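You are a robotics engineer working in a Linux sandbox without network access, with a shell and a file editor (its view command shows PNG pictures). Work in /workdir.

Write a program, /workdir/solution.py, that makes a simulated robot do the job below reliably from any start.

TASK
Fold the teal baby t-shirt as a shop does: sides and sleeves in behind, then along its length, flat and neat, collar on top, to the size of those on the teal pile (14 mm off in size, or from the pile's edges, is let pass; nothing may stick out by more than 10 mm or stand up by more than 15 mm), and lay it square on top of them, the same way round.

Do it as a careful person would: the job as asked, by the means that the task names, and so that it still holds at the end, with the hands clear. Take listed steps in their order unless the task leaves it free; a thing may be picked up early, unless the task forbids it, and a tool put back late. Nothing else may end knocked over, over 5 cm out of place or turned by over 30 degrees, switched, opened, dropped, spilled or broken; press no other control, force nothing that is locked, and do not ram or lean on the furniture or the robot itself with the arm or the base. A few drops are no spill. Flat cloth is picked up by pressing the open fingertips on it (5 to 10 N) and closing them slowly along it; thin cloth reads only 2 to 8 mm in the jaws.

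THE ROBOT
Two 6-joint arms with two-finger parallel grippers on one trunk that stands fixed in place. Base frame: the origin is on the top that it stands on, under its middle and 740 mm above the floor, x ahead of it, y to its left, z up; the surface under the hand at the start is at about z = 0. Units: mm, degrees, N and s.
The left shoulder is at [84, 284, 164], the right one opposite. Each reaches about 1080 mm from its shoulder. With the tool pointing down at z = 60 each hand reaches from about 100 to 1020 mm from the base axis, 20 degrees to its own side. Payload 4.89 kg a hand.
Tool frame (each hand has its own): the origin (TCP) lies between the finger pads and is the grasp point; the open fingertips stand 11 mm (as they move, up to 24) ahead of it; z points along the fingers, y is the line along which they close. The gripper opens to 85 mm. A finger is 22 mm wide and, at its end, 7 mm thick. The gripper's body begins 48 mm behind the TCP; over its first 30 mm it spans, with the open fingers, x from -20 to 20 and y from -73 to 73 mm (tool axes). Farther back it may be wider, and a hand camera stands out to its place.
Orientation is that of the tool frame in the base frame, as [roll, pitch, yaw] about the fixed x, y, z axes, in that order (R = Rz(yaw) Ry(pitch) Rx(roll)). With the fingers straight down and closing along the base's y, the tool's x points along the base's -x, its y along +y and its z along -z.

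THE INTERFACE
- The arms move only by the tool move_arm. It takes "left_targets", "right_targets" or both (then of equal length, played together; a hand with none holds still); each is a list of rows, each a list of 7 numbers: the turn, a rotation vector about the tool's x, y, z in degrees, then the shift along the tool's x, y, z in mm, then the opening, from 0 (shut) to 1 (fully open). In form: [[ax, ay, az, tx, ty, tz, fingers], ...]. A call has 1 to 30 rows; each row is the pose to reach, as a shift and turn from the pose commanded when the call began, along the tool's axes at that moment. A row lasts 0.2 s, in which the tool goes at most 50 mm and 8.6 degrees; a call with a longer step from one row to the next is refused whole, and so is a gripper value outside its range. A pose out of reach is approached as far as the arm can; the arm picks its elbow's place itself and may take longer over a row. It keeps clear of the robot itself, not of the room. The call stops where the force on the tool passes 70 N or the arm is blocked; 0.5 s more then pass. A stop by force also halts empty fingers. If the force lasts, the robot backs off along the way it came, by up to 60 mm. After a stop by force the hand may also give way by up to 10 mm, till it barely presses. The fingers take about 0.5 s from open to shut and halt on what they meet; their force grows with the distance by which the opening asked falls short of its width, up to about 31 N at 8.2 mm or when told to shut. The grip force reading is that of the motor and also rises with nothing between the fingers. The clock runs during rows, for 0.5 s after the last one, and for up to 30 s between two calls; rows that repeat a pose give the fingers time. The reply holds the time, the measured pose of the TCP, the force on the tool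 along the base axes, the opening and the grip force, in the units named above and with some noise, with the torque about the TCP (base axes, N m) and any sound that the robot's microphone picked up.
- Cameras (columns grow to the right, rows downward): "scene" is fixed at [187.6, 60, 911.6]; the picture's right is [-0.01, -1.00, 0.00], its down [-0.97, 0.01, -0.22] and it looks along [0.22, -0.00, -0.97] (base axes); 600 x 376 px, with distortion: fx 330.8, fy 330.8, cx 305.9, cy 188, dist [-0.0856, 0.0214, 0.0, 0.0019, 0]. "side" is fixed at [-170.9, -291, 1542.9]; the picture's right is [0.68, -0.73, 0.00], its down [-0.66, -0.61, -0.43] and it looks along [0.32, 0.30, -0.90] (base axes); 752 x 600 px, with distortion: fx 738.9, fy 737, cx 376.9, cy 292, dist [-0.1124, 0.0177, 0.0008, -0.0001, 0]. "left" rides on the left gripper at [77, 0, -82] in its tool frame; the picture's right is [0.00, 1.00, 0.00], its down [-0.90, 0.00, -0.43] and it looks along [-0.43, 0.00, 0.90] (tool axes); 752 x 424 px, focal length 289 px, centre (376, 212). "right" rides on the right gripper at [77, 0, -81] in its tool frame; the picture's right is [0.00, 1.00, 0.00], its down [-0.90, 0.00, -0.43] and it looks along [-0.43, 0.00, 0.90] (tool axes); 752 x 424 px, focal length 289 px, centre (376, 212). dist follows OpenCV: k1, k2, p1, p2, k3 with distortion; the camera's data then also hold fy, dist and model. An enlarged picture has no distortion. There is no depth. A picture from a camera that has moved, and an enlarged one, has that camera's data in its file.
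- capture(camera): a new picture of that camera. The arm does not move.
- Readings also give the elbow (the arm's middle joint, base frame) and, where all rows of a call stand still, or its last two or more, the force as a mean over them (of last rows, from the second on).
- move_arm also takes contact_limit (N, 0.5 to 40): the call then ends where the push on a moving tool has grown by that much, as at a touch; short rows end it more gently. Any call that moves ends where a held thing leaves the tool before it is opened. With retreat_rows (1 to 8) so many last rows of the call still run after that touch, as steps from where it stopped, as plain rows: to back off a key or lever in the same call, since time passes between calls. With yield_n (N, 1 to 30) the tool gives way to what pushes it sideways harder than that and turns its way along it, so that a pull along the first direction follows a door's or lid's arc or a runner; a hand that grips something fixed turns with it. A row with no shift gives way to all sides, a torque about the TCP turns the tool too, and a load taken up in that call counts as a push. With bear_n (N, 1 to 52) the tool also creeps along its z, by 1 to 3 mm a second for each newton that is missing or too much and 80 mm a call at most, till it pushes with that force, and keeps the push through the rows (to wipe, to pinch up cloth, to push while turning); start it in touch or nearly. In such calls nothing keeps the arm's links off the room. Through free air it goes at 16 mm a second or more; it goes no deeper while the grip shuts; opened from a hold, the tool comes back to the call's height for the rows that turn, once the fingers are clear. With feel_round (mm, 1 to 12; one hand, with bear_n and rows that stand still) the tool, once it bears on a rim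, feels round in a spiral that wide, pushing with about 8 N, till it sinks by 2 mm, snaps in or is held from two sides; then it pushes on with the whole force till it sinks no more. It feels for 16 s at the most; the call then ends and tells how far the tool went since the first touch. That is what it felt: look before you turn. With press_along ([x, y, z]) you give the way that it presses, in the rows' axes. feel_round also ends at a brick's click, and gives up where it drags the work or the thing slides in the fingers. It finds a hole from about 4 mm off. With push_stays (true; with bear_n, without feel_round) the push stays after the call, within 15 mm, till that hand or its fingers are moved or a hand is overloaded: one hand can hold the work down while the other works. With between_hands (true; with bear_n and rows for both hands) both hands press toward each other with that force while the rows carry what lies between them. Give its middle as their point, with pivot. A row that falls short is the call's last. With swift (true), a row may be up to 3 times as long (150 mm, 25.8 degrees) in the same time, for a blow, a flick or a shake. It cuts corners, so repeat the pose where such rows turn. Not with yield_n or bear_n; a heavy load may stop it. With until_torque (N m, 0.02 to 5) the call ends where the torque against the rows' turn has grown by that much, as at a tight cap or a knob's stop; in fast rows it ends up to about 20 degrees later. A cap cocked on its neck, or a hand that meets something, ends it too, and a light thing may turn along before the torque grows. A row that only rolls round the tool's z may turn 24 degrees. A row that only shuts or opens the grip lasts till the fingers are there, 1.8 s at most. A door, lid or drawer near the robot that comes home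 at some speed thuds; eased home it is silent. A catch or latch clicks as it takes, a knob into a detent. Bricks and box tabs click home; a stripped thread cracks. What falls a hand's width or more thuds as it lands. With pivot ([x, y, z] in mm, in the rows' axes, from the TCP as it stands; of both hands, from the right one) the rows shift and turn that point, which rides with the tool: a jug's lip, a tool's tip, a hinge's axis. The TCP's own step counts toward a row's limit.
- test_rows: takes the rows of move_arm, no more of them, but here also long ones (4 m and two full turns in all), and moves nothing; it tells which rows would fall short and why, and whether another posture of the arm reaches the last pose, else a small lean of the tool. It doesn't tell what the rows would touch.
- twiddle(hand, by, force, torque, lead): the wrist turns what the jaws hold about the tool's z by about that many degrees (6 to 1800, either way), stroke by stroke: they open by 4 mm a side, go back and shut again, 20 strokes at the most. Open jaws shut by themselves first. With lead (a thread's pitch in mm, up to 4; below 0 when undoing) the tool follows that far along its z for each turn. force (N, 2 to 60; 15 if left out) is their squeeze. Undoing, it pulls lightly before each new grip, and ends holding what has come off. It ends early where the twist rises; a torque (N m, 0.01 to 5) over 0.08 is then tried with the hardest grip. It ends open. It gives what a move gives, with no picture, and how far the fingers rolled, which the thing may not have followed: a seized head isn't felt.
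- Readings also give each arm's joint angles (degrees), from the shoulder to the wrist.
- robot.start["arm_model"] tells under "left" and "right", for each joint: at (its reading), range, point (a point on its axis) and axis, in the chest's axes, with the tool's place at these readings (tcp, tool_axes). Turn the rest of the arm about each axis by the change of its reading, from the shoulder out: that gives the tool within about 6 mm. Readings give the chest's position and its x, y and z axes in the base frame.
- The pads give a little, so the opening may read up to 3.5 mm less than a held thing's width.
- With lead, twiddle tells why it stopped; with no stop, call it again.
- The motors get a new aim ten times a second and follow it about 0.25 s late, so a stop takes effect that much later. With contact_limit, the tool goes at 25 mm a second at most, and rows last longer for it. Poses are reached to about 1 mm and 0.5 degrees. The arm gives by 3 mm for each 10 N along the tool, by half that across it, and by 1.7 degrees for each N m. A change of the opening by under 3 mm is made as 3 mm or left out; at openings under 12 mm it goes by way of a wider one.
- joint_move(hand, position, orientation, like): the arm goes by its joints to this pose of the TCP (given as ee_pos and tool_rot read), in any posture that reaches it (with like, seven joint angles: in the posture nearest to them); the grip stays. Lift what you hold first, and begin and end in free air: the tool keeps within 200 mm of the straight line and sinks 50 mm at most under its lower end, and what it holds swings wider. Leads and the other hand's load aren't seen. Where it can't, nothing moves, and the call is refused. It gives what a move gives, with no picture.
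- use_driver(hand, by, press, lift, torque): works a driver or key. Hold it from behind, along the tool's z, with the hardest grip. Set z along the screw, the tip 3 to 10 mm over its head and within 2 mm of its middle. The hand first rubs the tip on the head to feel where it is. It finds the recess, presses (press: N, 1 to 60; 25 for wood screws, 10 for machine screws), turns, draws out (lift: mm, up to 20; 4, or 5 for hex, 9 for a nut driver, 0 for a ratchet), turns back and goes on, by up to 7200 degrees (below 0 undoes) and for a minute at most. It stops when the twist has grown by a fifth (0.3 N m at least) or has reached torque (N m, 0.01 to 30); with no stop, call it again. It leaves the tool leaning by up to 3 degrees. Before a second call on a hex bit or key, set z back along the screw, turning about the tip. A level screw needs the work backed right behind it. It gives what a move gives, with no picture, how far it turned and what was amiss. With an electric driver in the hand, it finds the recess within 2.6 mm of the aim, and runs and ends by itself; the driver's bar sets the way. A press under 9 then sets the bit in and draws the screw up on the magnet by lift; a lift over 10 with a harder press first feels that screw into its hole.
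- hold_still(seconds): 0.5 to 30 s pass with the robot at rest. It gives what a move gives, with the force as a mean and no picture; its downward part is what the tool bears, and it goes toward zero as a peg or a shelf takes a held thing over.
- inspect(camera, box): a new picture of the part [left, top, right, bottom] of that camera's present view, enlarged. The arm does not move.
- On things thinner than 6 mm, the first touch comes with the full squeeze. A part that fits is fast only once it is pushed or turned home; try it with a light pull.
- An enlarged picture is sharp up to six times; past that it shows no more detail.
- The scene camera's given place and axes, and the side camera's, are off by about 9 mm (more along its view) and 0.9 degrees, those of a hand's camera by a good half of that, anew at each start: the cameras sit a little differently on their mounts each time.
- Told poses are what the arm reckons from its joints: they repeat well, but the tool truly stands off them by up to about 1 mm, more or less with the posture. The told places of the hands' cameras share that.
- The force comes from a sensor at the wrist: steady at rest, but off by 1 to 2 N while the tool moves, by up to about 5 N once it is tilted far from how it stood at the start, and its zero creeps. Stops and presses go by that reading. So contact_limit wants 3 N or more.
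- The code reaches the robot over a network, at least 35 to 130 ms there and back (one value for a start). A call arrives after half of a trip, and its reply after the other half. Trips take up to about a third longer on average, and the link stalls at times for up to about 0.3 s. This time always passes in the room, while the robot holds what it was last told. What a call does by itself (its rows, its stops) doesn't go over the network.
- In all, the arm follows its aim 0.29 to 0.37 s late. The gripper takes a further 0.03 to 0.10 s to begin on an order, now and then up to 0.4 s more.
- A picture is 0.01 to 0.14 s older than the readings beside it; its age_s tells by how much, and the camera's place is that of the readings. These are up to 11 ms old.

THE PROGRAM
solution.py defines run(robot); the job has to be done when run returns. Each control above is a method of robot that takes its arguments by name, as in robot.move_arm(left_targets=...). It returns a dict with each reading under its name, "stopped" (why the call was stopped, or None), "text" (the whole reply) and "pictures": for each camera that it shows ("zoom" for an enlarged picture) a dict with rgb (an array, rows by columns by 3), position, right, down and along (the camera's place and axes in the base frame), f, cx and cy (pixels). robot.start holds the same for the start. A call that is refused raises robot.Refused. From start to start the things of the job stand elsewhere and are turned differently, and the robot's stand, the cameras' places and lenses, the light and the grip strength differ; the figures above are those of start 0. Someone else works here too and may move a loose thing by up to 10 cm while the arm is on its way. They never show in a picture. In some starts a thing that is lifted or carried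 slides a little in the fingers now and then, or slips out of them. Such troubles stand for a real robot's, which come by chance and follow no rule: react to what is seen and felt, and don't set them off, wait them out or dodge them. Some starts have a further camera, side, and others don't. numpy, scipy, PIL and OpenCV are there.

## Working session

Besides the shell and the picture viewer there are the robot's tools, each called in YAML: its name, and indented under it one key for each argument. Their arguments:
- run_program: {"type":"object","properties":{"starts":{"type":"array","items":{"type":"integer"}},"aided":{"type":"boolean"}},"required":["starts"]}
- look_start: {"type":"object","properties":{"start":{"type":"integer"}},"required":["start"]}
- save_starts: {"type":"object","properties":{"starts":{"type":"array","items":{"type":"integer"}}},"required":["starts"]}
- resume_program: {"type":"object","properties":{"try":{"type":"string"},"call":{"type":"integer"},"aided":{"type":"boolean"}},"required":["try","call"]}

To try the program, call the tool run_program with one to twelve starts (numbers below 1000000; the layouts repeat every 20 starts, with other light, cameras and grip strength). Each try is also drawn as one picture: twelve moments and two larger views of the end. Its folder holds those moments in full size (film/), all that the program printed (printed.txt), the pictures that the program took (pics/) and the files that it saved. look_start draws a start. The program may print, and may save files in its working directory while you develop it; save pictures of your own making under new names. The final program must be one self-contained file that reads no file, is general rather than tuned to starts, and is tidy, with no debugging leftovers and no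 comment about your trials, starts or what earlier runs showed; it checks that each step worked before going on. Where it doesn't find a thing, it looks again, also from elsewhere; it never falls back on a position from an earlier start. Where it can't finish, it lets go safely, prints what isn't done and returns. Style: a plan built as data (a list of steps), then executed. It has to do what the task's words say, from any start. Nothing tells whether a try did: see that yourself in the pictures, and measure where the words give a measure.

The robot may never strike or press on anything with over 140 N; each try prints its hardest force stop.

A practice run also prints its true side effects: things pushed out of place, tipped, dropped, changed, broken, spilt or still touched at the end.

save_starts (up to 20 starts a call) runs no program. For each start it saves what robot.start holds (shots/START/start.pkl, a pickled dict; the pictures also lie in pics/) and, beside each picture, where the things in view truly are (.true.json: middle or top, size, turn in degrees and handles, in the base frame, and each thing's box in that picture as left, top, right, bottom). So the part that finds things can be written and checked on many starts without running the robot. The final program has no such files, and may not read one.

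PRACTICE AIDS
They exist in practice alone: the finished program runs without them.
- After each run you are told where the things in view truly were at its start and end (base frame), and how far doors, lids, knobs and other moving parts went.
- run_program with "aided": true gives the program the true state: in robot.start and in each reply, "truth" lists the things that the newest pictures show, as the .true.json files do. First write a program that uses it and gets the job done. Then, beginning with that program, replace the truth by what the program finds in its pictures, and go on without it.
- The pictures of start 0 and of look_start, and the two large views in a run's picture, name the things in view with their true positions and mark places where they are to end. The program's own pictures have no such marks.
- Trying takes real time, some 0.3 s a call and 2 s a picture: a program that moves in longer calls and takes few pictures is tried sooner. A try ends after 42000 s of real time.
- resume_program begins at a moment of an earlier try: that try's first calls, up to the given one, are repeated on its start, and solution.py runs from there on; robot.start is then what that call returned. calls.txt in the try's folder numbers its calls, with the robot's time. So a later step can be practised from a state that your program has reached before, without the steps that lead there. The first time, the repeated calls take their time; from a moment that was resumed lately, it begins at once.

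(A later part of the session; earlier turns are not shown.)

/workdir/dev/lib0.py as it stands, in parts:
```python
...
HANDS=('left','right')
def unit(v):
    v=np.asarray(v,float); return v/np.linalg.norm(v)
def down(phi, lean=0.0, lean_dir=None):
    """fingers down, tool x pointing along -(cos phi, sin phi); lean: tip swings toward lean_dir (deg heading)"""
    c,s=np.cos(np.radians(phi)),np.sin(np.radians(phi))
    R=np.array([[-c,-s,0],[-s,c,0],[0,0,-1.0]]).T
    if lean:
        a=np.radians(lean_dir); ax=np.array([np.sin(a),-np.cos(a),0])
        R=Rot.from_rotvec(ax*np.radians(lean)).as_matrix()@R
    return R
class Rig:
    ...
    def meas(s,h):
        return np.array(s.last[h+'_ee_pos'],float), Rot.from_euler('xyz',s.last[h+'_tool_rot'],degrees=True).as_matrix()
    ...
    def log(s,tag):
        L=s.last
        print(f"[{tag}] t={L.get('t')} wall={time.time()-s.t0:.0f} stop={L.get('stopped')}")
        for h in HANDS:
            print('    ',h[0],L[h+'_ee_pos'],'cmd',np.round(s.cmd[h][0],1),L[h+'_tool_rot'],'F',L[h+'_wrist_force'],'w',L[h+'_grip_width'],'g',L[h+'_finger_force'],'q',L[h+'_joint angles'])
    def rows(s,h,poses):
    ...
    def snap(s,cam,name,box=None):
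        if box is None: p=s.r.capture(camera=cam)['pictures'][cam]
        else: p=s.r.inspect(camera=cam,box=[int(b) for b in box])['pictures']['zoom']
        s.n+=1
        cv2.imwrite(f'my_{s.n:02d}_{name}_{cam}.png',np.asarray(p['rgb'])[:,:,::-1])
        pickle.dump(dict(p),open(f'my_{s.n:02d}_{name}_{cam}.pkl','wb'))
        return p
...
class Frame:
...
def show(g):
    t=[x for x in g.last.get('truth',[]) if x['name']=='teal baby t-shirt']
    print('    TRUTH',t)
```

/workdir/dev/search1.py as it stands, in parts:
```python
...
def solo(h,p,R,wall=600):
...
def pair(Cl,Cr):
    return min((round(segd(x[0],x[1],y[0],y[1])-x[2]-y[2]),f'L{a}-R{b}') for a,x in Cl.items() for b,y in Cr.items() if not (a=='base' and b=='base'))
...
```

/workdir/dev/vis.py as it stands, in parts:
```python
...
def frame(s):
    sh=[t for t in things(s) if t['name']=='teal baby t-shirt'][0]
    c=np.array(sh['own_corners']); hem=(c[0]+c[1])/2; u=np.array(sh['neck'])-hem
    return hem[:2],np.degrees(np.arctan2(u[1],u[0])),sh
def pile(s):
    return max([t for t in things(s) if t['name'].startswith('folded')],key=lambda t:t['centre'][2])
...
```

View /workdir/view/a.png

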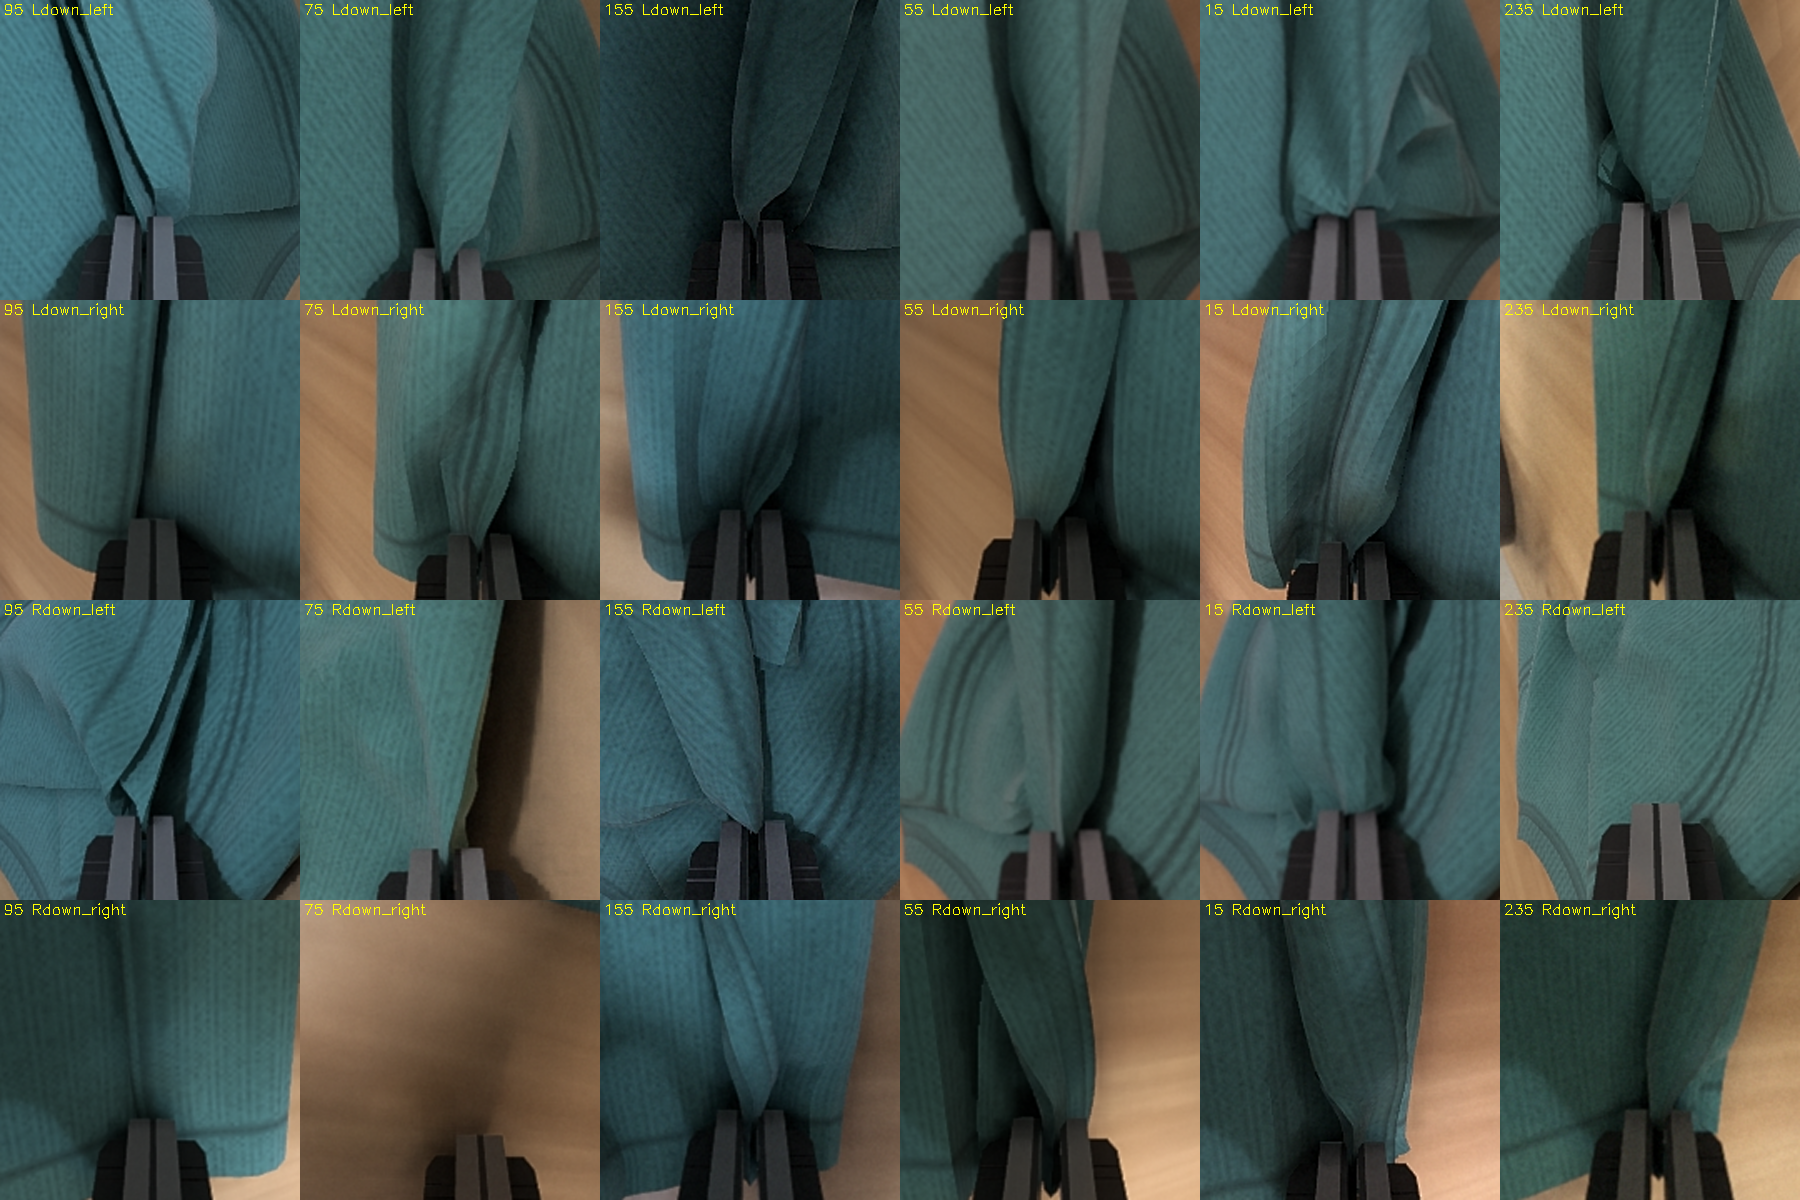

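```bash
cd /workdir/dev; python3 - <<'E'
import re
s=open('lib0.py').read()
s=s.replace("def unit(v):","LOG=None\ndef note(*a):\n    global LOG\n    if LOG is None: LOG=open('log.txt','a')\n    print(*a,file=LOG,flush=True)\ndef unit(v):",1)
s=s.replace('print(f"[{tag}]','note(f"[{tag}]').replace("print('    ',h[0]","note('    ',h[0]").replace("print('    TRUTH'","note('    TRUTH'")
s=s.replace("pickle.dump(dict(p),","pickle.dump(dict(p,tool=s.meas(cam) if cam in HANDS else None,width=s.last.get(cam+'_grip_width')),")
s+='''
def eye(c,phi,lean=12.5):
    """tool pose that puts the hand camera at c"""
    R=down(phi,lean,phi+180)
    return (np.asarray(c,float)-R@np.array([77,0,-82.]),R,1.0)
'''
open('lib0.py','w').write(s)
E
cat > search3.py <<'E'
from search1 import *
from lib0 import eye
from vis import frame,pile
def both(L,R,wall=600):
    a=solo('left',L[0],L[1],wall); b=solo('right',R[0],R[1],wall); m=[a[0],b[0]]
    if a[1] and b[1]: m.append(pair(a[1],b[1]))
    return min(m)
if __name__=='__main__':
  for s in range(20):
    o,a,sh=frame(s); W=Frame(o,a); p=pile(s)['centre']; c=W(180,0); c[0]=min(c[0],380)
    print(s,both(eye(c+[0,0,290],90),eye([max(p[0],280),p[1],270],0)), both(eye([300,330,290],-70),eye(c+[0,0,290],90)),both(eye([300,330,290],0),eye(c+[0,0,290],-90)),both(eye(c+[0,0,290],-90),eye([max(p[0],280),p[1],270],90)))
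E
python3 search3.py
```

```text
0 (16, 'lelbow-lwall') (-2, 'Lw2-Rw3') (38, 'lw3-shelf') (53, 'Lw3-Rw3')
1 (32, 'lelbow-lwall') (-64, 'Lw2-Rw3') (38, 'lw3-shelf') (60, 'lbase-lwall')
2 (47, 'lelbow-lwall') (-47, 'Lw3-Rw3') (38, 'lw3-shelf') (60, 'lbase-lwall')
3 (53, 'lelbow-lwall') (-38, 'Lw3-Rw3') (38, 'lw3-shelf') (55, 'lw3-shelf')
4 (51, 'lelbow-lwall') (-77, 'Lw1-Rw3') (38, 'lw3-shelf') (20, 'lelbow-lwall')
5 (40, 'lelbow-lwall') (-71, 'Lw3-Rw3') (38, 'lw3-shelf') (60, 'lbase-lwall')
6 (37, 'lelbow-lwall') (-42, 'Lw3-Rw3') (38, 'lw3-shelf') (60, 'lbase-lwall')
7 (55, 'lw3-shelf') (-55, 'Lw3-Rw2') (38, 'lw3-shelf') (55, 'lw3-shelf')
8 (33, 'lelbow-lwall') (-60, 'Lw3-Rw3') (38, 'lw3-shelf') (60, 'lbase-lwall')
9 (29, 'rw3-wall') (-26, 'Lw3-Rw3') (38, 'lw3-shelf') (35, 'Lw3-Rw3')
10 (-5, 'lelbow-lwall') (-45, 'Lw2-Rw3') (38, 'lw3-shelf') (60, 'lbase-lwall')
11 (50, 'lelbow-lwall') (-52, 'Lw3-Rw3') (38, 'lw3-shelf') (33, 'Lw2-Rw3')
12 (55, 'lw3-shelf') (-63, 'Lw3-Rw2') (38, 'lw3-shelf') (55, 'lw3-shelf')
13 (41, 'lelbow-lwall') (-80, 'Lw3-Rw3') (38, 'lw3-shelf') (60, 'lbase-lwall')
14 (54, 'rw3-shelf') (-71, 'Lw3-Rw2') (38, 'lw3-shelf') (58, 'lw3-shelf')
15 (55, 'lelbow-lwall') (-47, 'Lw3-Rw2') (38, 'lw3-shelf') (55, 'lw3-shelf')
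16 (38, 'lelbow-lwall') (-42, 'Lw3-Rw3') (38, 'lw3-shelf') (14, 'Lw3-Rw3')
17 (11, 'lelbow-lwall') (9, 'Lw2-Rw3') (38, 'lw3-shelf') (29, 'Lw3-Rw3')
18 (16, 'lelbow-lwall') (-25, 'Lw2-Rw3') (38, 'lw3-shelf') (25, 'Lw3-Rw3')
19 (47, 'lelbow-lwall') (-48, 'Lw3-Rw3') (38, 'lw3-shelf') (25, 'Lw3-Rw3')
```

```bash
cd /workdir; ls; ls dev; cat dev/lib0.py; cat dev/keys.py | head -30; cat dev/e3.py
```

```text
dev
pics
runs
shots
solution.py
start0
view
crops.py
e1.py
e2.py
e3.py
keys.py
kin.py
lib0.py
mont.py
search1.py
search2.py
search3.py
sheet.py
vis.py
import time, pickle, json
import numpy as np, cv2
from scipy.spatial.transform import Rotation as Rot, Slerp
HANDS=('left','right')
LOG=None
def note(*a):
    global LOG
    if LOG is None: LOG=open('log.txt','a')
    print(*a,file=LOG,flush=True)
def unit(v):
    v=np.asarray(v,float); return v/np.linalg.norm(v)
def down(phi, lean=0.0, lean_dir=None):
    """fingers down, tool x pointing along -(cos phi, sin phi); lean: tip swings toward lean_dir (deg heading)"""
    c,s=np.cos(np.radians(phi)),np.sin(np.radians(phi))
    R=np.array([[-c,-s,0],[-s,c,0],[0,0,-1.0]]).T
    if lean:
        a=np.radians(lean_dir); ax=np.array([np.sin(a),-np.cos(a),0])
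        R=Rot.from_rotvec(ax*np.radians(lean)).as_matrix()@R
    return R
class Rig:
    def __init__(s,robot):
        s.r=robot; s.last=robot.start; s.cmd={}; s.n=0; s.t0=time.time()
        for h in HANDS:
            s.sync(h); s.cmd[h][2]=min(1.0,s.last[h+'_grip_width']/85.0)
    def meas(s,h):
        return np.array(s.last[h+'_ee_pos'],float), Rot.from_euler('xyz',s.last[h+'_tool_rot'],degrees=True).as_matrix()
    def sync(s,h):
        p,R=s.meas(h); o=s.cmd[h][2] if h in s.cmd else 1.0
        s.cmd[h]=[p,R,o]
    def log(s,tag):
        L=s.last
        note(f"[{tag}] t={L.get('t')} wall={time.time()-s.t0:.0f} stop={L.get('stopped')}")
        for h in HANDS:
            note('    ',h[0],L[h+'_ee_pos'],'cmd',np.round(s.cmd[h][0],1),L[h+'_tool_rot'],'F',L[h+'_wrist_force'],'w',L[h+'_grip_width'],'g',L[h+'_finger_force'],'q',L[h+'_joint angles'])
    def rows(s,h,poses):
        p0,R0,_=s.cmd[h]
        return [[*map(float,np.degrees(Rot.from_matrix(R0.T@R).as_rotvec())),*map(float,R0.T@(np.asarray(p,float)-p0)),float(o)] for p,R,o in poses]
    def play(s,paths,tag='',**kw):
        n=len(next(iter(paths.values())))
        k=int(np.ceil(n/30)); 
        for idx in np.array_split(np.arange(n),k):
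            a={h+'_targets':s.rows(h,[paths[h][i] for i in idx]) for h in paths}
            s.last=s.r.move_arm(**a,**kw)
            for h in paths:
                p,R,o=paths[h][idx[-1]]; s.cmd[h]=[np.array(p,float),R,o]
            if s.last['stopped']:
                for h in paths: s.sync(h)
                break
        s.log(tag)
        return s.last
    def dense(s,ways,step=40,turn=8,nmin=1):
        """ways: hand -> list of (p,R,o) with equal length; None keeps"""
        out={h:[] for h in ways}; cur={h:list(s.cmd[h]) for h in ways}
        for i in range(len(next(iter(ways.values())))):
            tg={h:[cur[h][j] if ways[h][i][j] is None else ways[h][i][j] for j in range(3)] for h in ways}
            n=nmin
            for h in ways:
                n=max(n,int(np.ceil(np.linalg.norm(np.asarray(tg[h][0])-cur[h][0])/step)),int(np.ceil(np.degrees(Rot.from_matrix(cur[h][1].T@tg[h][1]).magnitude())/turn)))
            for h in ways:
                rv=Rot.from_matrix(cur[h][1].T@tg[h][1]).as_rotvec()
                for k in range(1,n+1):
                    f=k/n
                    out[h].append((cur[h][0]+(np.asarray(tg[h][0],float)-cur[h][0])*f,cur[h][1]@Rot.from_rotvec(rv*f).as_matrix(),cur[h][2]+(tg[h][2]-cur[h][2])*f))
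                cur[h]=[np.asarray(tg[h][0],float),tg[h][1],tg[h][2]]
        return out
    def go(s,tag='',step=45,turn=8,nmin=1,kw={},**ways):
        ways={h:(w if isinstance(w,list) else [w]) for h,w in ways.items()}
        return s.play(s.dense(ways,step,turn,nmin),tag,**kw)
    def snap(s,cam,name,box=None):
        if box is None: p=s.r.capture(camera=cam)['pictures'][cam]
        else: p=s.r.inspect(camera=cam,box=[int(b) for b in box])['pictures']['zoom']
        s.n+=1
        cv2.imwrite(f'my_{s.n:02d}_{name}_{cam}.png',np.asarray(p['rgb'])[:,:,::-1])
        pickle.dump(dict(p,tool=s.meas(cam) if cam in HANDS else None,width=s.last.get(cam+'_grip_width')),open(f'my_{s.n:02d}_{name}_{cam}.pkl','wb'))
        return p
def truth(rep,name):
    t=rep['truth']; t=t['things'] if isinstance(t,dict) else t
    return [x for x in t if x['name']==name]
class Frame:
    def __init__(s,o,ang):
        s.o=np.array([o[0],o[1],0.]); s.ang=ang; a=np.radians(ang); s.u=np.array([np.cos(a),np.sin(a),0]); s.v=np.array([-np.sin(a),np.cos(a),0])
    def __call__(s,a,b,z=0): return s.o+s.u*a+s.v*b+np.array([0,0,z])
def shirt_frame(rep):
    sh=truth(rep,'teal baby t-shirt')[0]
    c=np.array(sh['own_corners'],float); hem=(c[0]+c[1])/2; u=np.array(sh['neck'])-hem
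    return Frame(hem,np.degrees(np.arctan2(u[1],u[0])))
def reach(w):
    return float(np.interp(w,[0,20,34,50,70,85],[24,23.4,22.3,20,15.5,11]))
def tip(p,R,w):
    return (np.asarray(p,float)-R[:,2]*reach(w),R,w/85.)
def show(g):
    t=[x for x in g.last.get('truth',[]) if x['name']=='teal baby t-shirt']
    note('    TRUTH',t)

def eye(c,phi,lean=12.5):
    """tool pose that puts the hand camera at c"""
    R=down(phi,lean,phi+180)
    return (np.asarray(c,float)-R@np.array([77,0,-82.]),R,1.0)
KEYS={0: [187.6, 60.0, 911.6], 1: [78.2, 120.5, 910.9], 2: [99.6, 126.4, 898.3], 3: [285.2, 62.6, 918.9], 4: [116.1, 76.3, 911.0], 5: [62.6, 96.4, 860.6], 6: [134.9, 4.8, 871.4], 7: [172.7, 120.1, 874.9], 8: [113.3, 64.1, 900.5], 9: [166.5, 154.7, 896.5], 10: [61.9, 115.0, 854.3], 11: [138.3, 181.3, 916.6], 12: [207.4, 153.9, 910.7], 13: [82.3, 154.7, 895.9], 14: [18.7, 100.2, 850.6], 15: [193.8, 147.1, 909.0], 16: [191.9, 63.1, 891.5], 17: [33.2, 160.2, 838.5], 18: [172.7, 126.5, 890.8], 19: [220.6, 152.4, 902.8], 35: [267.8, 176.7, 911.7], 55: [129.7, -39.1, 891.8], 75: [179.1, 243.4, 889.3], 95: [135.0, 209.1, 894.7], 115: [311.7, 115.6, 914.9], 135: [88.6, 151.9, 866.1], 155: [144.8, 199.7, 914.5], 175: [182.0, 112.1, 936.6], 195: [232.9, 131.4, 914.8], 215: [339.4, 21.0, 946.8], 235: [171.7, 129.9, 916.8]}
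def which(robot):
    p=np.array(robot.start['pictures']['scene']['position'])
    return min(KEYS,key=lambda k:np.linalg.norm(p-KEYS[k]))
def side_fold(g,W,sd,V,name,base):
    F=83.0; w0=V['w0']; far,near='left','right'
    yaw={far:V.get('yaw',28.4),near:0.0}; flip={far:0,near:180}
    seam=np.array([-0.476,0.880]); nrm=np.array([-0.880,-0.476])
    corner={far:np.array([264,219.5])+nrm*V.get('off',6),near:np.array([V.get('hemu',9),135.0])}
    out={h:np.array([-np.sin(np.radians(yaw[h])),np.cos(np.radians(yaw[h]))]) for h in yaw}
    outer={h:corner[h]-out[h]*V['inset'] for h in yaw}
    P=lambda q,z:W(q[0],sd*q[1],z)
    Rf=lambda h,y,ln:down(W.ang+flip[h]+sd*y,ln,W.ang+sd*90)
    g.go('above',**{h:[tip(P(outer[h]-out[h]*w0/2,60),Rf(h,yaw[h],0),w0),tip(P(outer[h]-out[h]*w0/2,5),Rf(h,yaw[h],0),w0)] for h in yaw})
    ws=[w0]*2+list(np.linspace(w0,0,6))[1:]
    g.play({h:[(tip(P(outer[h]-out[h]*(w0-w/2),5),Rf(h,yaw[h],0),w0)[0],Rf(h,yaw[h],0),w/85) for w in ws] for h in yaw},'pinch',bear_n=V.get('bear',7))
    for h in yaw: g.sync(h)
    paths={h:[] for h in yaw}; N=10; end={}
    for h in yaw:
        q=outer[h]-out[h]*w0; r=q[1]-F
        lean=V['lean'] if (h==far or sd>0) else min(V['lean'],30)
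        zend=V.get('zend',9)+(base if h==far else 0)
        for k in range(1,N+1):
            f=k/N; a=np.pi*f
            R=Rf(h,yaw[h]*(1-2*f*V.get('mirror',1)),lean*f)
            paths[h].append(tip(P((q[0],F+r*np.cos(a)),0.8*r*np.sin(a)+3+(zend-3)*f),R,0))
        end[h]=(q[0],F-r,zend,lean,yaw[h]*(1-2*V.get('mirror',1)))
    g.play(paths,'arc')
    for h in yaw: g.snap(h,name+'down')
    ways={}
    for h in yaw:
        u,v,z,lean,y=end[h]
        if V['rel']=='lift':
            ways[h]=[tip(P((u,v-4),z+4),Rf(h,y,lean),20),tip(P((u,v-14),z+10),Rf(h,y,lean),34),tip(P((u,v-30),z+25),Rf(h,y,lean*0.8),34),tip(P((u,v-30),z+70),Rf(h,y,lean*0.4),34)]
        else:
            ways[h]=[tip(P((u,v-5),z+2),Rf(h,y,lean*0.5),18),tip(P((u,v-12),z+1),Rf(h,y,0),28),tip(P((u,v-35),z+1),Rf(h,y,0),28),tip(P((u,v-55),z+3),Rf(h,y,0),28),tip(P((u,v-60),z+70),Rf(h,y,0),28)]
    g.go('release',**ways)
VAR={15:dict(w0=24,inset=7,lean=50,rel='lift'),35:dict(w0=16,inset=7,lean=50,rel='lift'),55:dict(w0=32,inset=7,lean=50,rel='lift'),
     75:dict(w0=24,inset=-1,lean=50,rel='lift'),95:dict(w0=16,inset=-1,lean=50,rel='lift'),115:dict(w0=24,inset=7,lean=50,rel='lift',yaw=0,off=3),
     135:dict(w0=24,inset=7,lean=15,rel='sweep'),155:dict(w0=24,inset=-1,lean=15,rel='sweep'),175:dict(w0=24,inset=7,lean=0,rel='lift'),
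     195:dict(w0=24,inset=7,lean=50,rel='lift',zend=20),215:dict(w0=20,inset=3,lean=30,rel='sweep',off=2,hemu=5),235:dict(w0=20,inset=3,lean=60,rel='lift',off=9,zend=14)}
def run(robot):
    g=Rig(robot); k=which(robot); W=shirt_frame(robot.start); V=VAR[k]; print(k,V,time.time())
    g.go('up',left=(W(256,200,150),down(W.ang+28),0.3),right=[(W(60,-150,200),down(W.ang+90),0.3)])
    g.go('up',right=[(W(14,60,130),down(W.ang+180),0.3)])
    side_fold(g,W,1,V,'L',0)
    show(g); W2=W
    g.snap('scene','x'); show(g)
    sh=truth(g.last,'teal baby t-shirt')
    if sh:
        sh=sh[0]; c=np.array(sh['own_corners']); d=c[3]-c[0]; ang=np.degrees(np.arctan2(d[1],d[0])+np.arctan2(74,270))
        W2=Frame(Frame(c[0],ang)(0,135),ang); print('frame2',W2.o,W2.ang)
    side_fold(g,W2,-1,V,'R',8)
    g.go('away',left=(W(250,230,170),down(W.ang+90,0,0),1),right=(W(170,-50,150),down(W.ang+90,20,W.ang-90),1))
    g.snap('left','end'); g.snap('right','end'); show(g)
    print(time.time())
```

```bash
cd /workdir/dev; cat vis.py; cat kin.py; cat search3.py; cat e2.py; cat mont.py sheet.py crops.py
```

```text
import numpy as np, cv2, pickle, json, glob
def project(pic,P):
    d=np.asarray(P,float)-np.asarray(pic['position'],float)
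    z=d@np.asarray(pic['along'],float); x=d@np.asarray(pic['right'],float)/z; y=d@np.asarray(pic['down'],float)/z
    if pic.get('dist') is not None:
        k1,k2,p1,p2,k3=pic['dist']; r2=x*x+y*y; g=1+k1*r2+k2*r2**2+k3*r2**3
        x,y=x*g+2*p1*x*y+p2*(r2+2*x*x), y*g+p1*(r2+2*y*y)+2*p2*x*y
    return np.stack([pic['f']*x+pic['cx'],pic.get('fy',pic['f'])*y+pic['cy']],-1),z
def ortho(pic,o,ang,ur,vr,z=2,s=1.0):
    """picture with u up, v to the left"""
    c,sn=np.cos(np.radians(ang)),np.sin(np.radians(ang))
    U,V=np.meshgrid(np.arange(ur[1],ur[0],-s),np.arange(vr[1],vr[0],-s),indexing='ij')
    P=np.stack([o[0]+c*U-sn*V,o[1]+sn*U+c*V,np.full(U.shape,float(z))],-1)
    px,zz=project(pic,P); px[zz<5]=-10
    return cv2.remap(np.ascontiguousarray(pic['rgb']),px[...,0].astype('f4'),px[...,1].astype('f4'),cv2.INTER_CUBIC)
def grid(im,ur,vr,s,step=50):
    im=im.copy()
    for u in range(int(np.ceil(ur[0]/step))*step,ur[1],step):
        y=int(round((ur[1]-u)/s)); im[y:y+1,::4]=(255,255,0); cv2.putText(im,str(u),(0,y),0,0.35,(255,255,255),1)
    for v in range(int(np.ceil(vr[0]/step))*step,vr[1],step):
        x=int(round((vr[1]-v)/s)); im[::4,x:x+1]=(255,255,0); cv2.putText(im,str(v),(x,10),0,0.35,(255,255,255),1)
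    return im
def things(s):
    out={}
    for f in glob.glob(f'/workdir/shots/{s}/pics/*.true.json'):
        for t in json.load(open(f))['things']: out[(t['name'],tuple(t['centre']))]=t
    return list(out.values())
def frame(s):
    sh=[t for t in things(s) if t['name']=='teal baby t-shirt'][0]
    c=np.array(sh['own_corners']); hem=(c[0]+c[1])/2; u=np.array(sh['neck'])-hem
    return hem[:2],np.degrees(np.arctan2(u[1],u[0])),sh
def pile(s):
    return max([t for t in things(s) if t['name'].startswith('folded')],key=lambda t:t['centre'][2])
def start(s): return pickle.load(open(f'/workdir/shots/{s}/start.pkl','rb'))
import numpy as np
from scipy.spatial.transform import Rotation as Rot
from vis import start
from lib0 import down, unit
M=start(0)['arm_model']
def rod(a,t):
    K=np.array([[0,-a[2],a[1]],[a[2],0,-a[0]],[-a[1],a[0],0]]); return np.eye(3)+np.sin(t)*K+(1-np.cos(t))*K@K
class Arm:
    def __init__(s,h):
        m=M[h]; s.h=h; idx=[0,1,3,4,5,6]
        s.at=np.array(m['at'])[idx]; s.pt=np.array(m['point'])[idx]+[0,0,164]; s.ax=np.array([unit(m['axis'][i]) for i in idx]); s.rng=np.array(m['range'])[idx]
        s.tcp=np.array(m['tcp'])+[0,0,164]; s.R=np.array(m['tool_axes']).T
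    def fk(s,q):
        R=np.eye(3); t=np.zeros(3); P=[];A=[]
        for i in range(6):
            P.append(R@s.pt[i]+t); A.append(R@s.ax[i])
            r=rod(s.ax[i],np.radians(q[i]-s.at[i])); t=t+R@(s.pt[i]-r@s.pt[i]); R=R@r
        return R@s.tcp+t,R@s.R,np.array(P),np.array(A)
    def ik(s,p,R,q=None):
        q=s.at.copy() if q is None else q.copy()
        for it in range(80):
            p0,R0,P,A=s.fk(q)
            e=np.r_[(p-p0)/300,Rot.from_matrix(R@R0.T).as_rotvec()]
            n=np.linalg.norm(e)
            if n<1e-3: return q,True
            if n>0.3: e*=0.3/n
            J=np.vstack([np.cross(A,p0-P).T/300,A.T])
            q=np.clip(q+np.degrees(J.T@np.linalg.solve(J@J.T+1e-4*np.eye(6),e)),s.rng[:,0],s.rng[:,1])
        return q,False
    def caps(s,q):
        p,R,P,A=s.fk(q); z=R[:,2]
        sgn=np.sign((P[1]-P[0])@A[1]); o=A[1]*sgn   # toward the shoulder's offset
        el2=P[2]+o*138
        return dict(base=(P[0]*[1,1,0],P[0]+[0,0,20],70),shoulder=(P[0],P[1]+o*30,62),upper=(P[1],el2,52),elbow=(el2+o*20,P[2],60),fore=(P[2],P[3],42),
          w1=(P[3]-o*15,P[4],42),w2=(P[4]-unit(P[5]-P[4])*25,P[4]+(P[5]-P[4])@A[4]*A[4],42),
          w3=(P[5]-z*130,P[5]+z*0,42),grip=(P[5],p-z*85,40),fing=(p-z*60,p+z*15,14),
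          kn=(p-z*65+R[:,1]*35,p-z*65-R[:,1]*35,22),cam=(p-z*95+R[:,0]*40,p-z*90+R[:,0]*80,25))
def segd(a,b,c,d):
    t=np.linspace(0,1,15)[:,None]; X=a+(b-a)*t; e=d-c
    s=np.clip((X-c)@e/(e@e+1e-9),0,1)[:,None]
    return np.linalg.norm(X-c-s*e,axis=1).min()
ARM={h:Arm(h) for h in ('left','right')}
POLE=(np.array([-20,0,0.]),np.array([-20,0,900.]),25); CH=(np.array([-30,0,150.]),np.array([50,0,150.]),32)
def clear(poses,q0=None):
    Q={};C={}
    for h,(p,R) in poses.items():
        q,ok=ARM[h].ik(np.asarray(p,float),R,None if q0 is None else q0[h])
        if not ok: return (-999,h+' unreachable'),None
        Q[h]=q; C[h]=ARM[h].caps(q)
    res=[]
    if len(C)==2:
        for a,x in C['left'].items():
            for b,y in C['right'].items(): res.append((segd(x[0],x[1],y[0],y[1])-x[2]-y[2],f'L{a}-R{b}'))
    for h in C:
        for a,x in C[h].items():
            for nm,y in (('pole',POLE),('chest',CH)): res.append((segd(x[0],x[1],y[0],y[1])-x[2]-y[2],f'{h[0]}{a}-{nm}'))
        for a in ('w2','w3','grip','fing','kn','cam'):
            for b in ('base','shoulder','upper'):
                x,y=C[h][a],C[h][b]; res.append((segd(x[0],x[1],y[0],y[1])-x[2]-y[2],f'{h[0]}{a}-{b}'))
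        for a in ('grip','kn','cam'):
            x,y=C[h][a],C[h]['fore']; res.append((segd(x[0],x[1],y[0],y[1])-x[2]-y[2],f'{h[0]}{a}-fore'))
    m=min(res); return (round(m[0]),m[1]),Q
if __name__=='__main__':
    for h in ARM:
        p,R,P,A=ARM[h].fk(ARM[h].at); print(np.round(P),np.round(p))
    print(ARM['left'].fk([13.6,6.2,138.2,144.7,89.9,9.3])[0])
    for hem,ang in (((201,84),7),((160,60),0),((113,50),-4),((150,25),24),((197,148),-23),((128,128),-22),((61,135),8),((73,57),9)):
        u=np.array([np.cos(np.radians(ang)),np.sin(np.radians(ang)),0]); v=np.array([-u[1],u[0],0]); W=lambda a,b,z:np.r_[hem,0]+u*a+v*b+[0,0,z]
        print(hem,ang)
        for far,near in (('left','right'),('right','left')):
          for sd in (1,-1):
            out=[]
            for (a,b,z,b2,z2) in ((250,205,25,130,25),(250,82,140,82,70),(250,-40,35,35,35)):
                out.append(clear({far:(W(a,sd*b,z),down(ang)),near:(W(15,sd*b2,z2),down(ang))})[0])
            print('   far',far,'side',sd,out)
from search1 import *
from lib0 import eye
from vis import frame,pile
def both(L,R,wall=600):
    a=solo('left',L[0],L[1],wall); b=solo('right',R[0],R[1],wall); m=[a[0],b[0]]
    if a[1] and b[1]: m.append(pair(a[1],b[1]))
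    return min(m)
if __name__=='__main__':
  for s in range(20):
    o,a,sh=frame(s); W=Frame(o,a); p=pile(s)['centre']; c=W(180,0); c[0]=min(c[0],380)
    print(s,both(eye(c+[0,0,290],90),eye([max(p[0],280),p[1],270],0)), both(eye([300,330,290],-70),eye(c+[0,0,290],90)),both(eye([300,330,290],0),eye(c+[0,0,290],-90)),both(eye(c+[0,0,290],-90),eye([max(p[0],280),p[1],270],90)))
def side_fold(g,W,sd,far,near,lean,inset,name):
    F=84.0; w0=30.0
    R0=down(W.ang)
    edge={far:(256,217.0),near:(14,135.0)}
    outer={h:edge[h][1]+2-inset for h in edge}
    P=lambda h,v,z:W(edge[h][0],sd*v,z)
    g.go('above',**{h:[tip(P(h,outer[h]-w0/2,70),R0,w0),tip(P(h,outer[h]-w0/2,5),R0,w0)] for h in edge})
    ws=[w0]*3+list(np.linspace(w0,0,7))[1:]
    g.play({h:[(tip(P(h,outer[h]-w0+w/2,5),R0,w0)[0],R0,w/85) for w in ws] for h in edge},'pinch',bear_n=6)
    print(g.last['text'][-300:])
    for h in edge: g.sync(h); g.snap(h,name+'pinch')
    paths={h:[] for h in edge}
    N=12
    for h in edge:
        r=outer[h]-w0-F
        for k in range(1,N+1):
            a=np.pi*k/N
            R=down(W.ang,lean*min(1,max(0,(k/N-0.1)/0.8)),W.ang+sd*90)
            paths[h].append(tip(P(h,F+r*np.cos(a),0.8*r*np.sin(a)+3+9*k/N),R,0))
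    g.play({h:paths[h][:6] for h in edge},'arc1')
    for h in edge: g.snap(h,name+'mid')
    g.play({h:paths[h][6:] for h in edge},'arc2')
    for h in edge: g.snap(h,name+'down')
    ways={}
    for h in edge:
        p,R,_=g.cmd[h]
        ways[h]=[(p-sd*W.v*4+[0,0,4],R,0.35),(p-sd*W.v*12+[0,0,8],R,0.4),(p-sd*W.v*25+[0,0,30],R,0.4),(p-sd*W.v*25+[0,0,110],R0,0.6)]
    g.go('release',**ways)
def run(robot):
    g=Rig(robot); k=which(robot); W=shirt_frame(robot.start); print(k,time.time())
    if k in (15,35):
        g.go('up',left=(W(256,200,150),down(W.ang),0.4),right=(W(14,60,150),down(W.ang),0.4))
        side_fold(g,W,1,'left','right',0 if k==15 else 40,0 if k==15 else 8,'L')
        g.go('away',left=(W(200,260,170),down(W.ang+90,0,0) if 0 else down(W.ang),1),right=(W(150,-260,170),down(W.ang),1))
        g.snap('scene','end',[120,60,480,360]); g.snap('left','end'); g.snap('right','end'); show(g)
    else:
        C=W(175,0)
        def pose(h,a,z):
            F=Frame(C,W.ang+a)
            return tip(F(115 if h=='left' else -125,0,z),down(W.ang+a*1.0-0),85)
        g.go('above',**{h:[pose(h,0,130),pose(h,0,5)] for h in HANDS})
        g.play({h:[pose(h,a,5) for a in [0,0,0]+list(np.linspace(0,70,13))[1:]] for h in HANDS},'turn',bear_n=3)
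        for h in HANDS: g.sync(h)
        g.go('up',**{h:[pose(h,70,150)] for h in HANDS})
        g.snap('scene','end'); g.snap('left','end'); g.snap('right','end'); show(g)
    print(time.time())
import sys,cv2,numpy as np,glob,os
def mont(files,out,cols=2,w=752,h=424):
    ims=[]
    for f in files:
        im=cv2.imread(f); s=min(w/im.shape[1],h/im.shape[0]); im=cv2.resize(im,None,fx=s,fy=s,interpolation=cv2.INTER_AREA if s<1 else cv2.INTER_CUBIC)
        c=np.zeros((h,w,3),np.uint8); c[:im.shape[0],:im.shape[1]]=im[:h,:w]
        cv2.putText(c,os.path.basename(f)[:-4],(5,16),0,0.5,(0,255,255),1); ims.append(c)
    while len(ims)%cols: ims.append(np.zeros((h,w,3),np.uint8))
    cv2.imwrite(out,np.vstack([np.hstack(ims[i:i+cols]) for i in range(0,len(ims),cols)]))
if __name__=='__main__':
    out,cols,w,h=sys.argv[1],*map(int,sys.argv[2:5]); mont(sys.argv[5:],out,cols,w,h)
import sys,glob,pickle,re
from vis import *
def sheet(run,pat,o,ang,ur,vr,z,s,cols,out='/workdir/view/a.png'):
    ims=[]
    for d in sorted(glob.glob(f'/workdir/runs/{run}_start*'),key=lambda d:int(d.split('start')[1])):
        for f in sorted(glob.glob(d+'/my_*'+pat+'.pkl')):
            im=grid(ortho(pickle.load(open(f,'rb')),o,ang,ur,vr,z,s),ur,vr,s)
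            cv2.putText(im,d.split('start')[1],(im.shape[1]-45,im.shape[0]-8),0,0.6,(255,0,0),2); ims.append(im)
    while len(ims)%cols: ims.append(ims[0]*0)
    cv2.imwrite(out,np.vstack([np.hstack(ims[i:i+cols]) for i in range(0,len(ims),cols)])[:,:,::-1])
import cv2,numpy as np,glob,sys
def crops(run,starts,pats,box,size,out='/workdir/view/a.png'):
    rows=[]
    for s in starts:
        r=[]
        for p in pats:
            f=glob.glob(f'/workdir/runs/{run}_start{s}/my_*{p}.png')
            if f:
                x,y,w,h=box; im=cv2.resize(cv2.imread(sorted(f)[0])[y:y+h,x:x+w],size,interpolation=cv2.INTER_CUBIC)
            else: im=np.zeros((size[1],size[0],3),np.uint8)
            cv2.putText(im,f'{s} {p}',(3,14),0,0.5,(0,255,255),1); r.append(im)
        rows.append(np.vstack(r))
    cv2.imwrite(out,np.hstack(rows))
```

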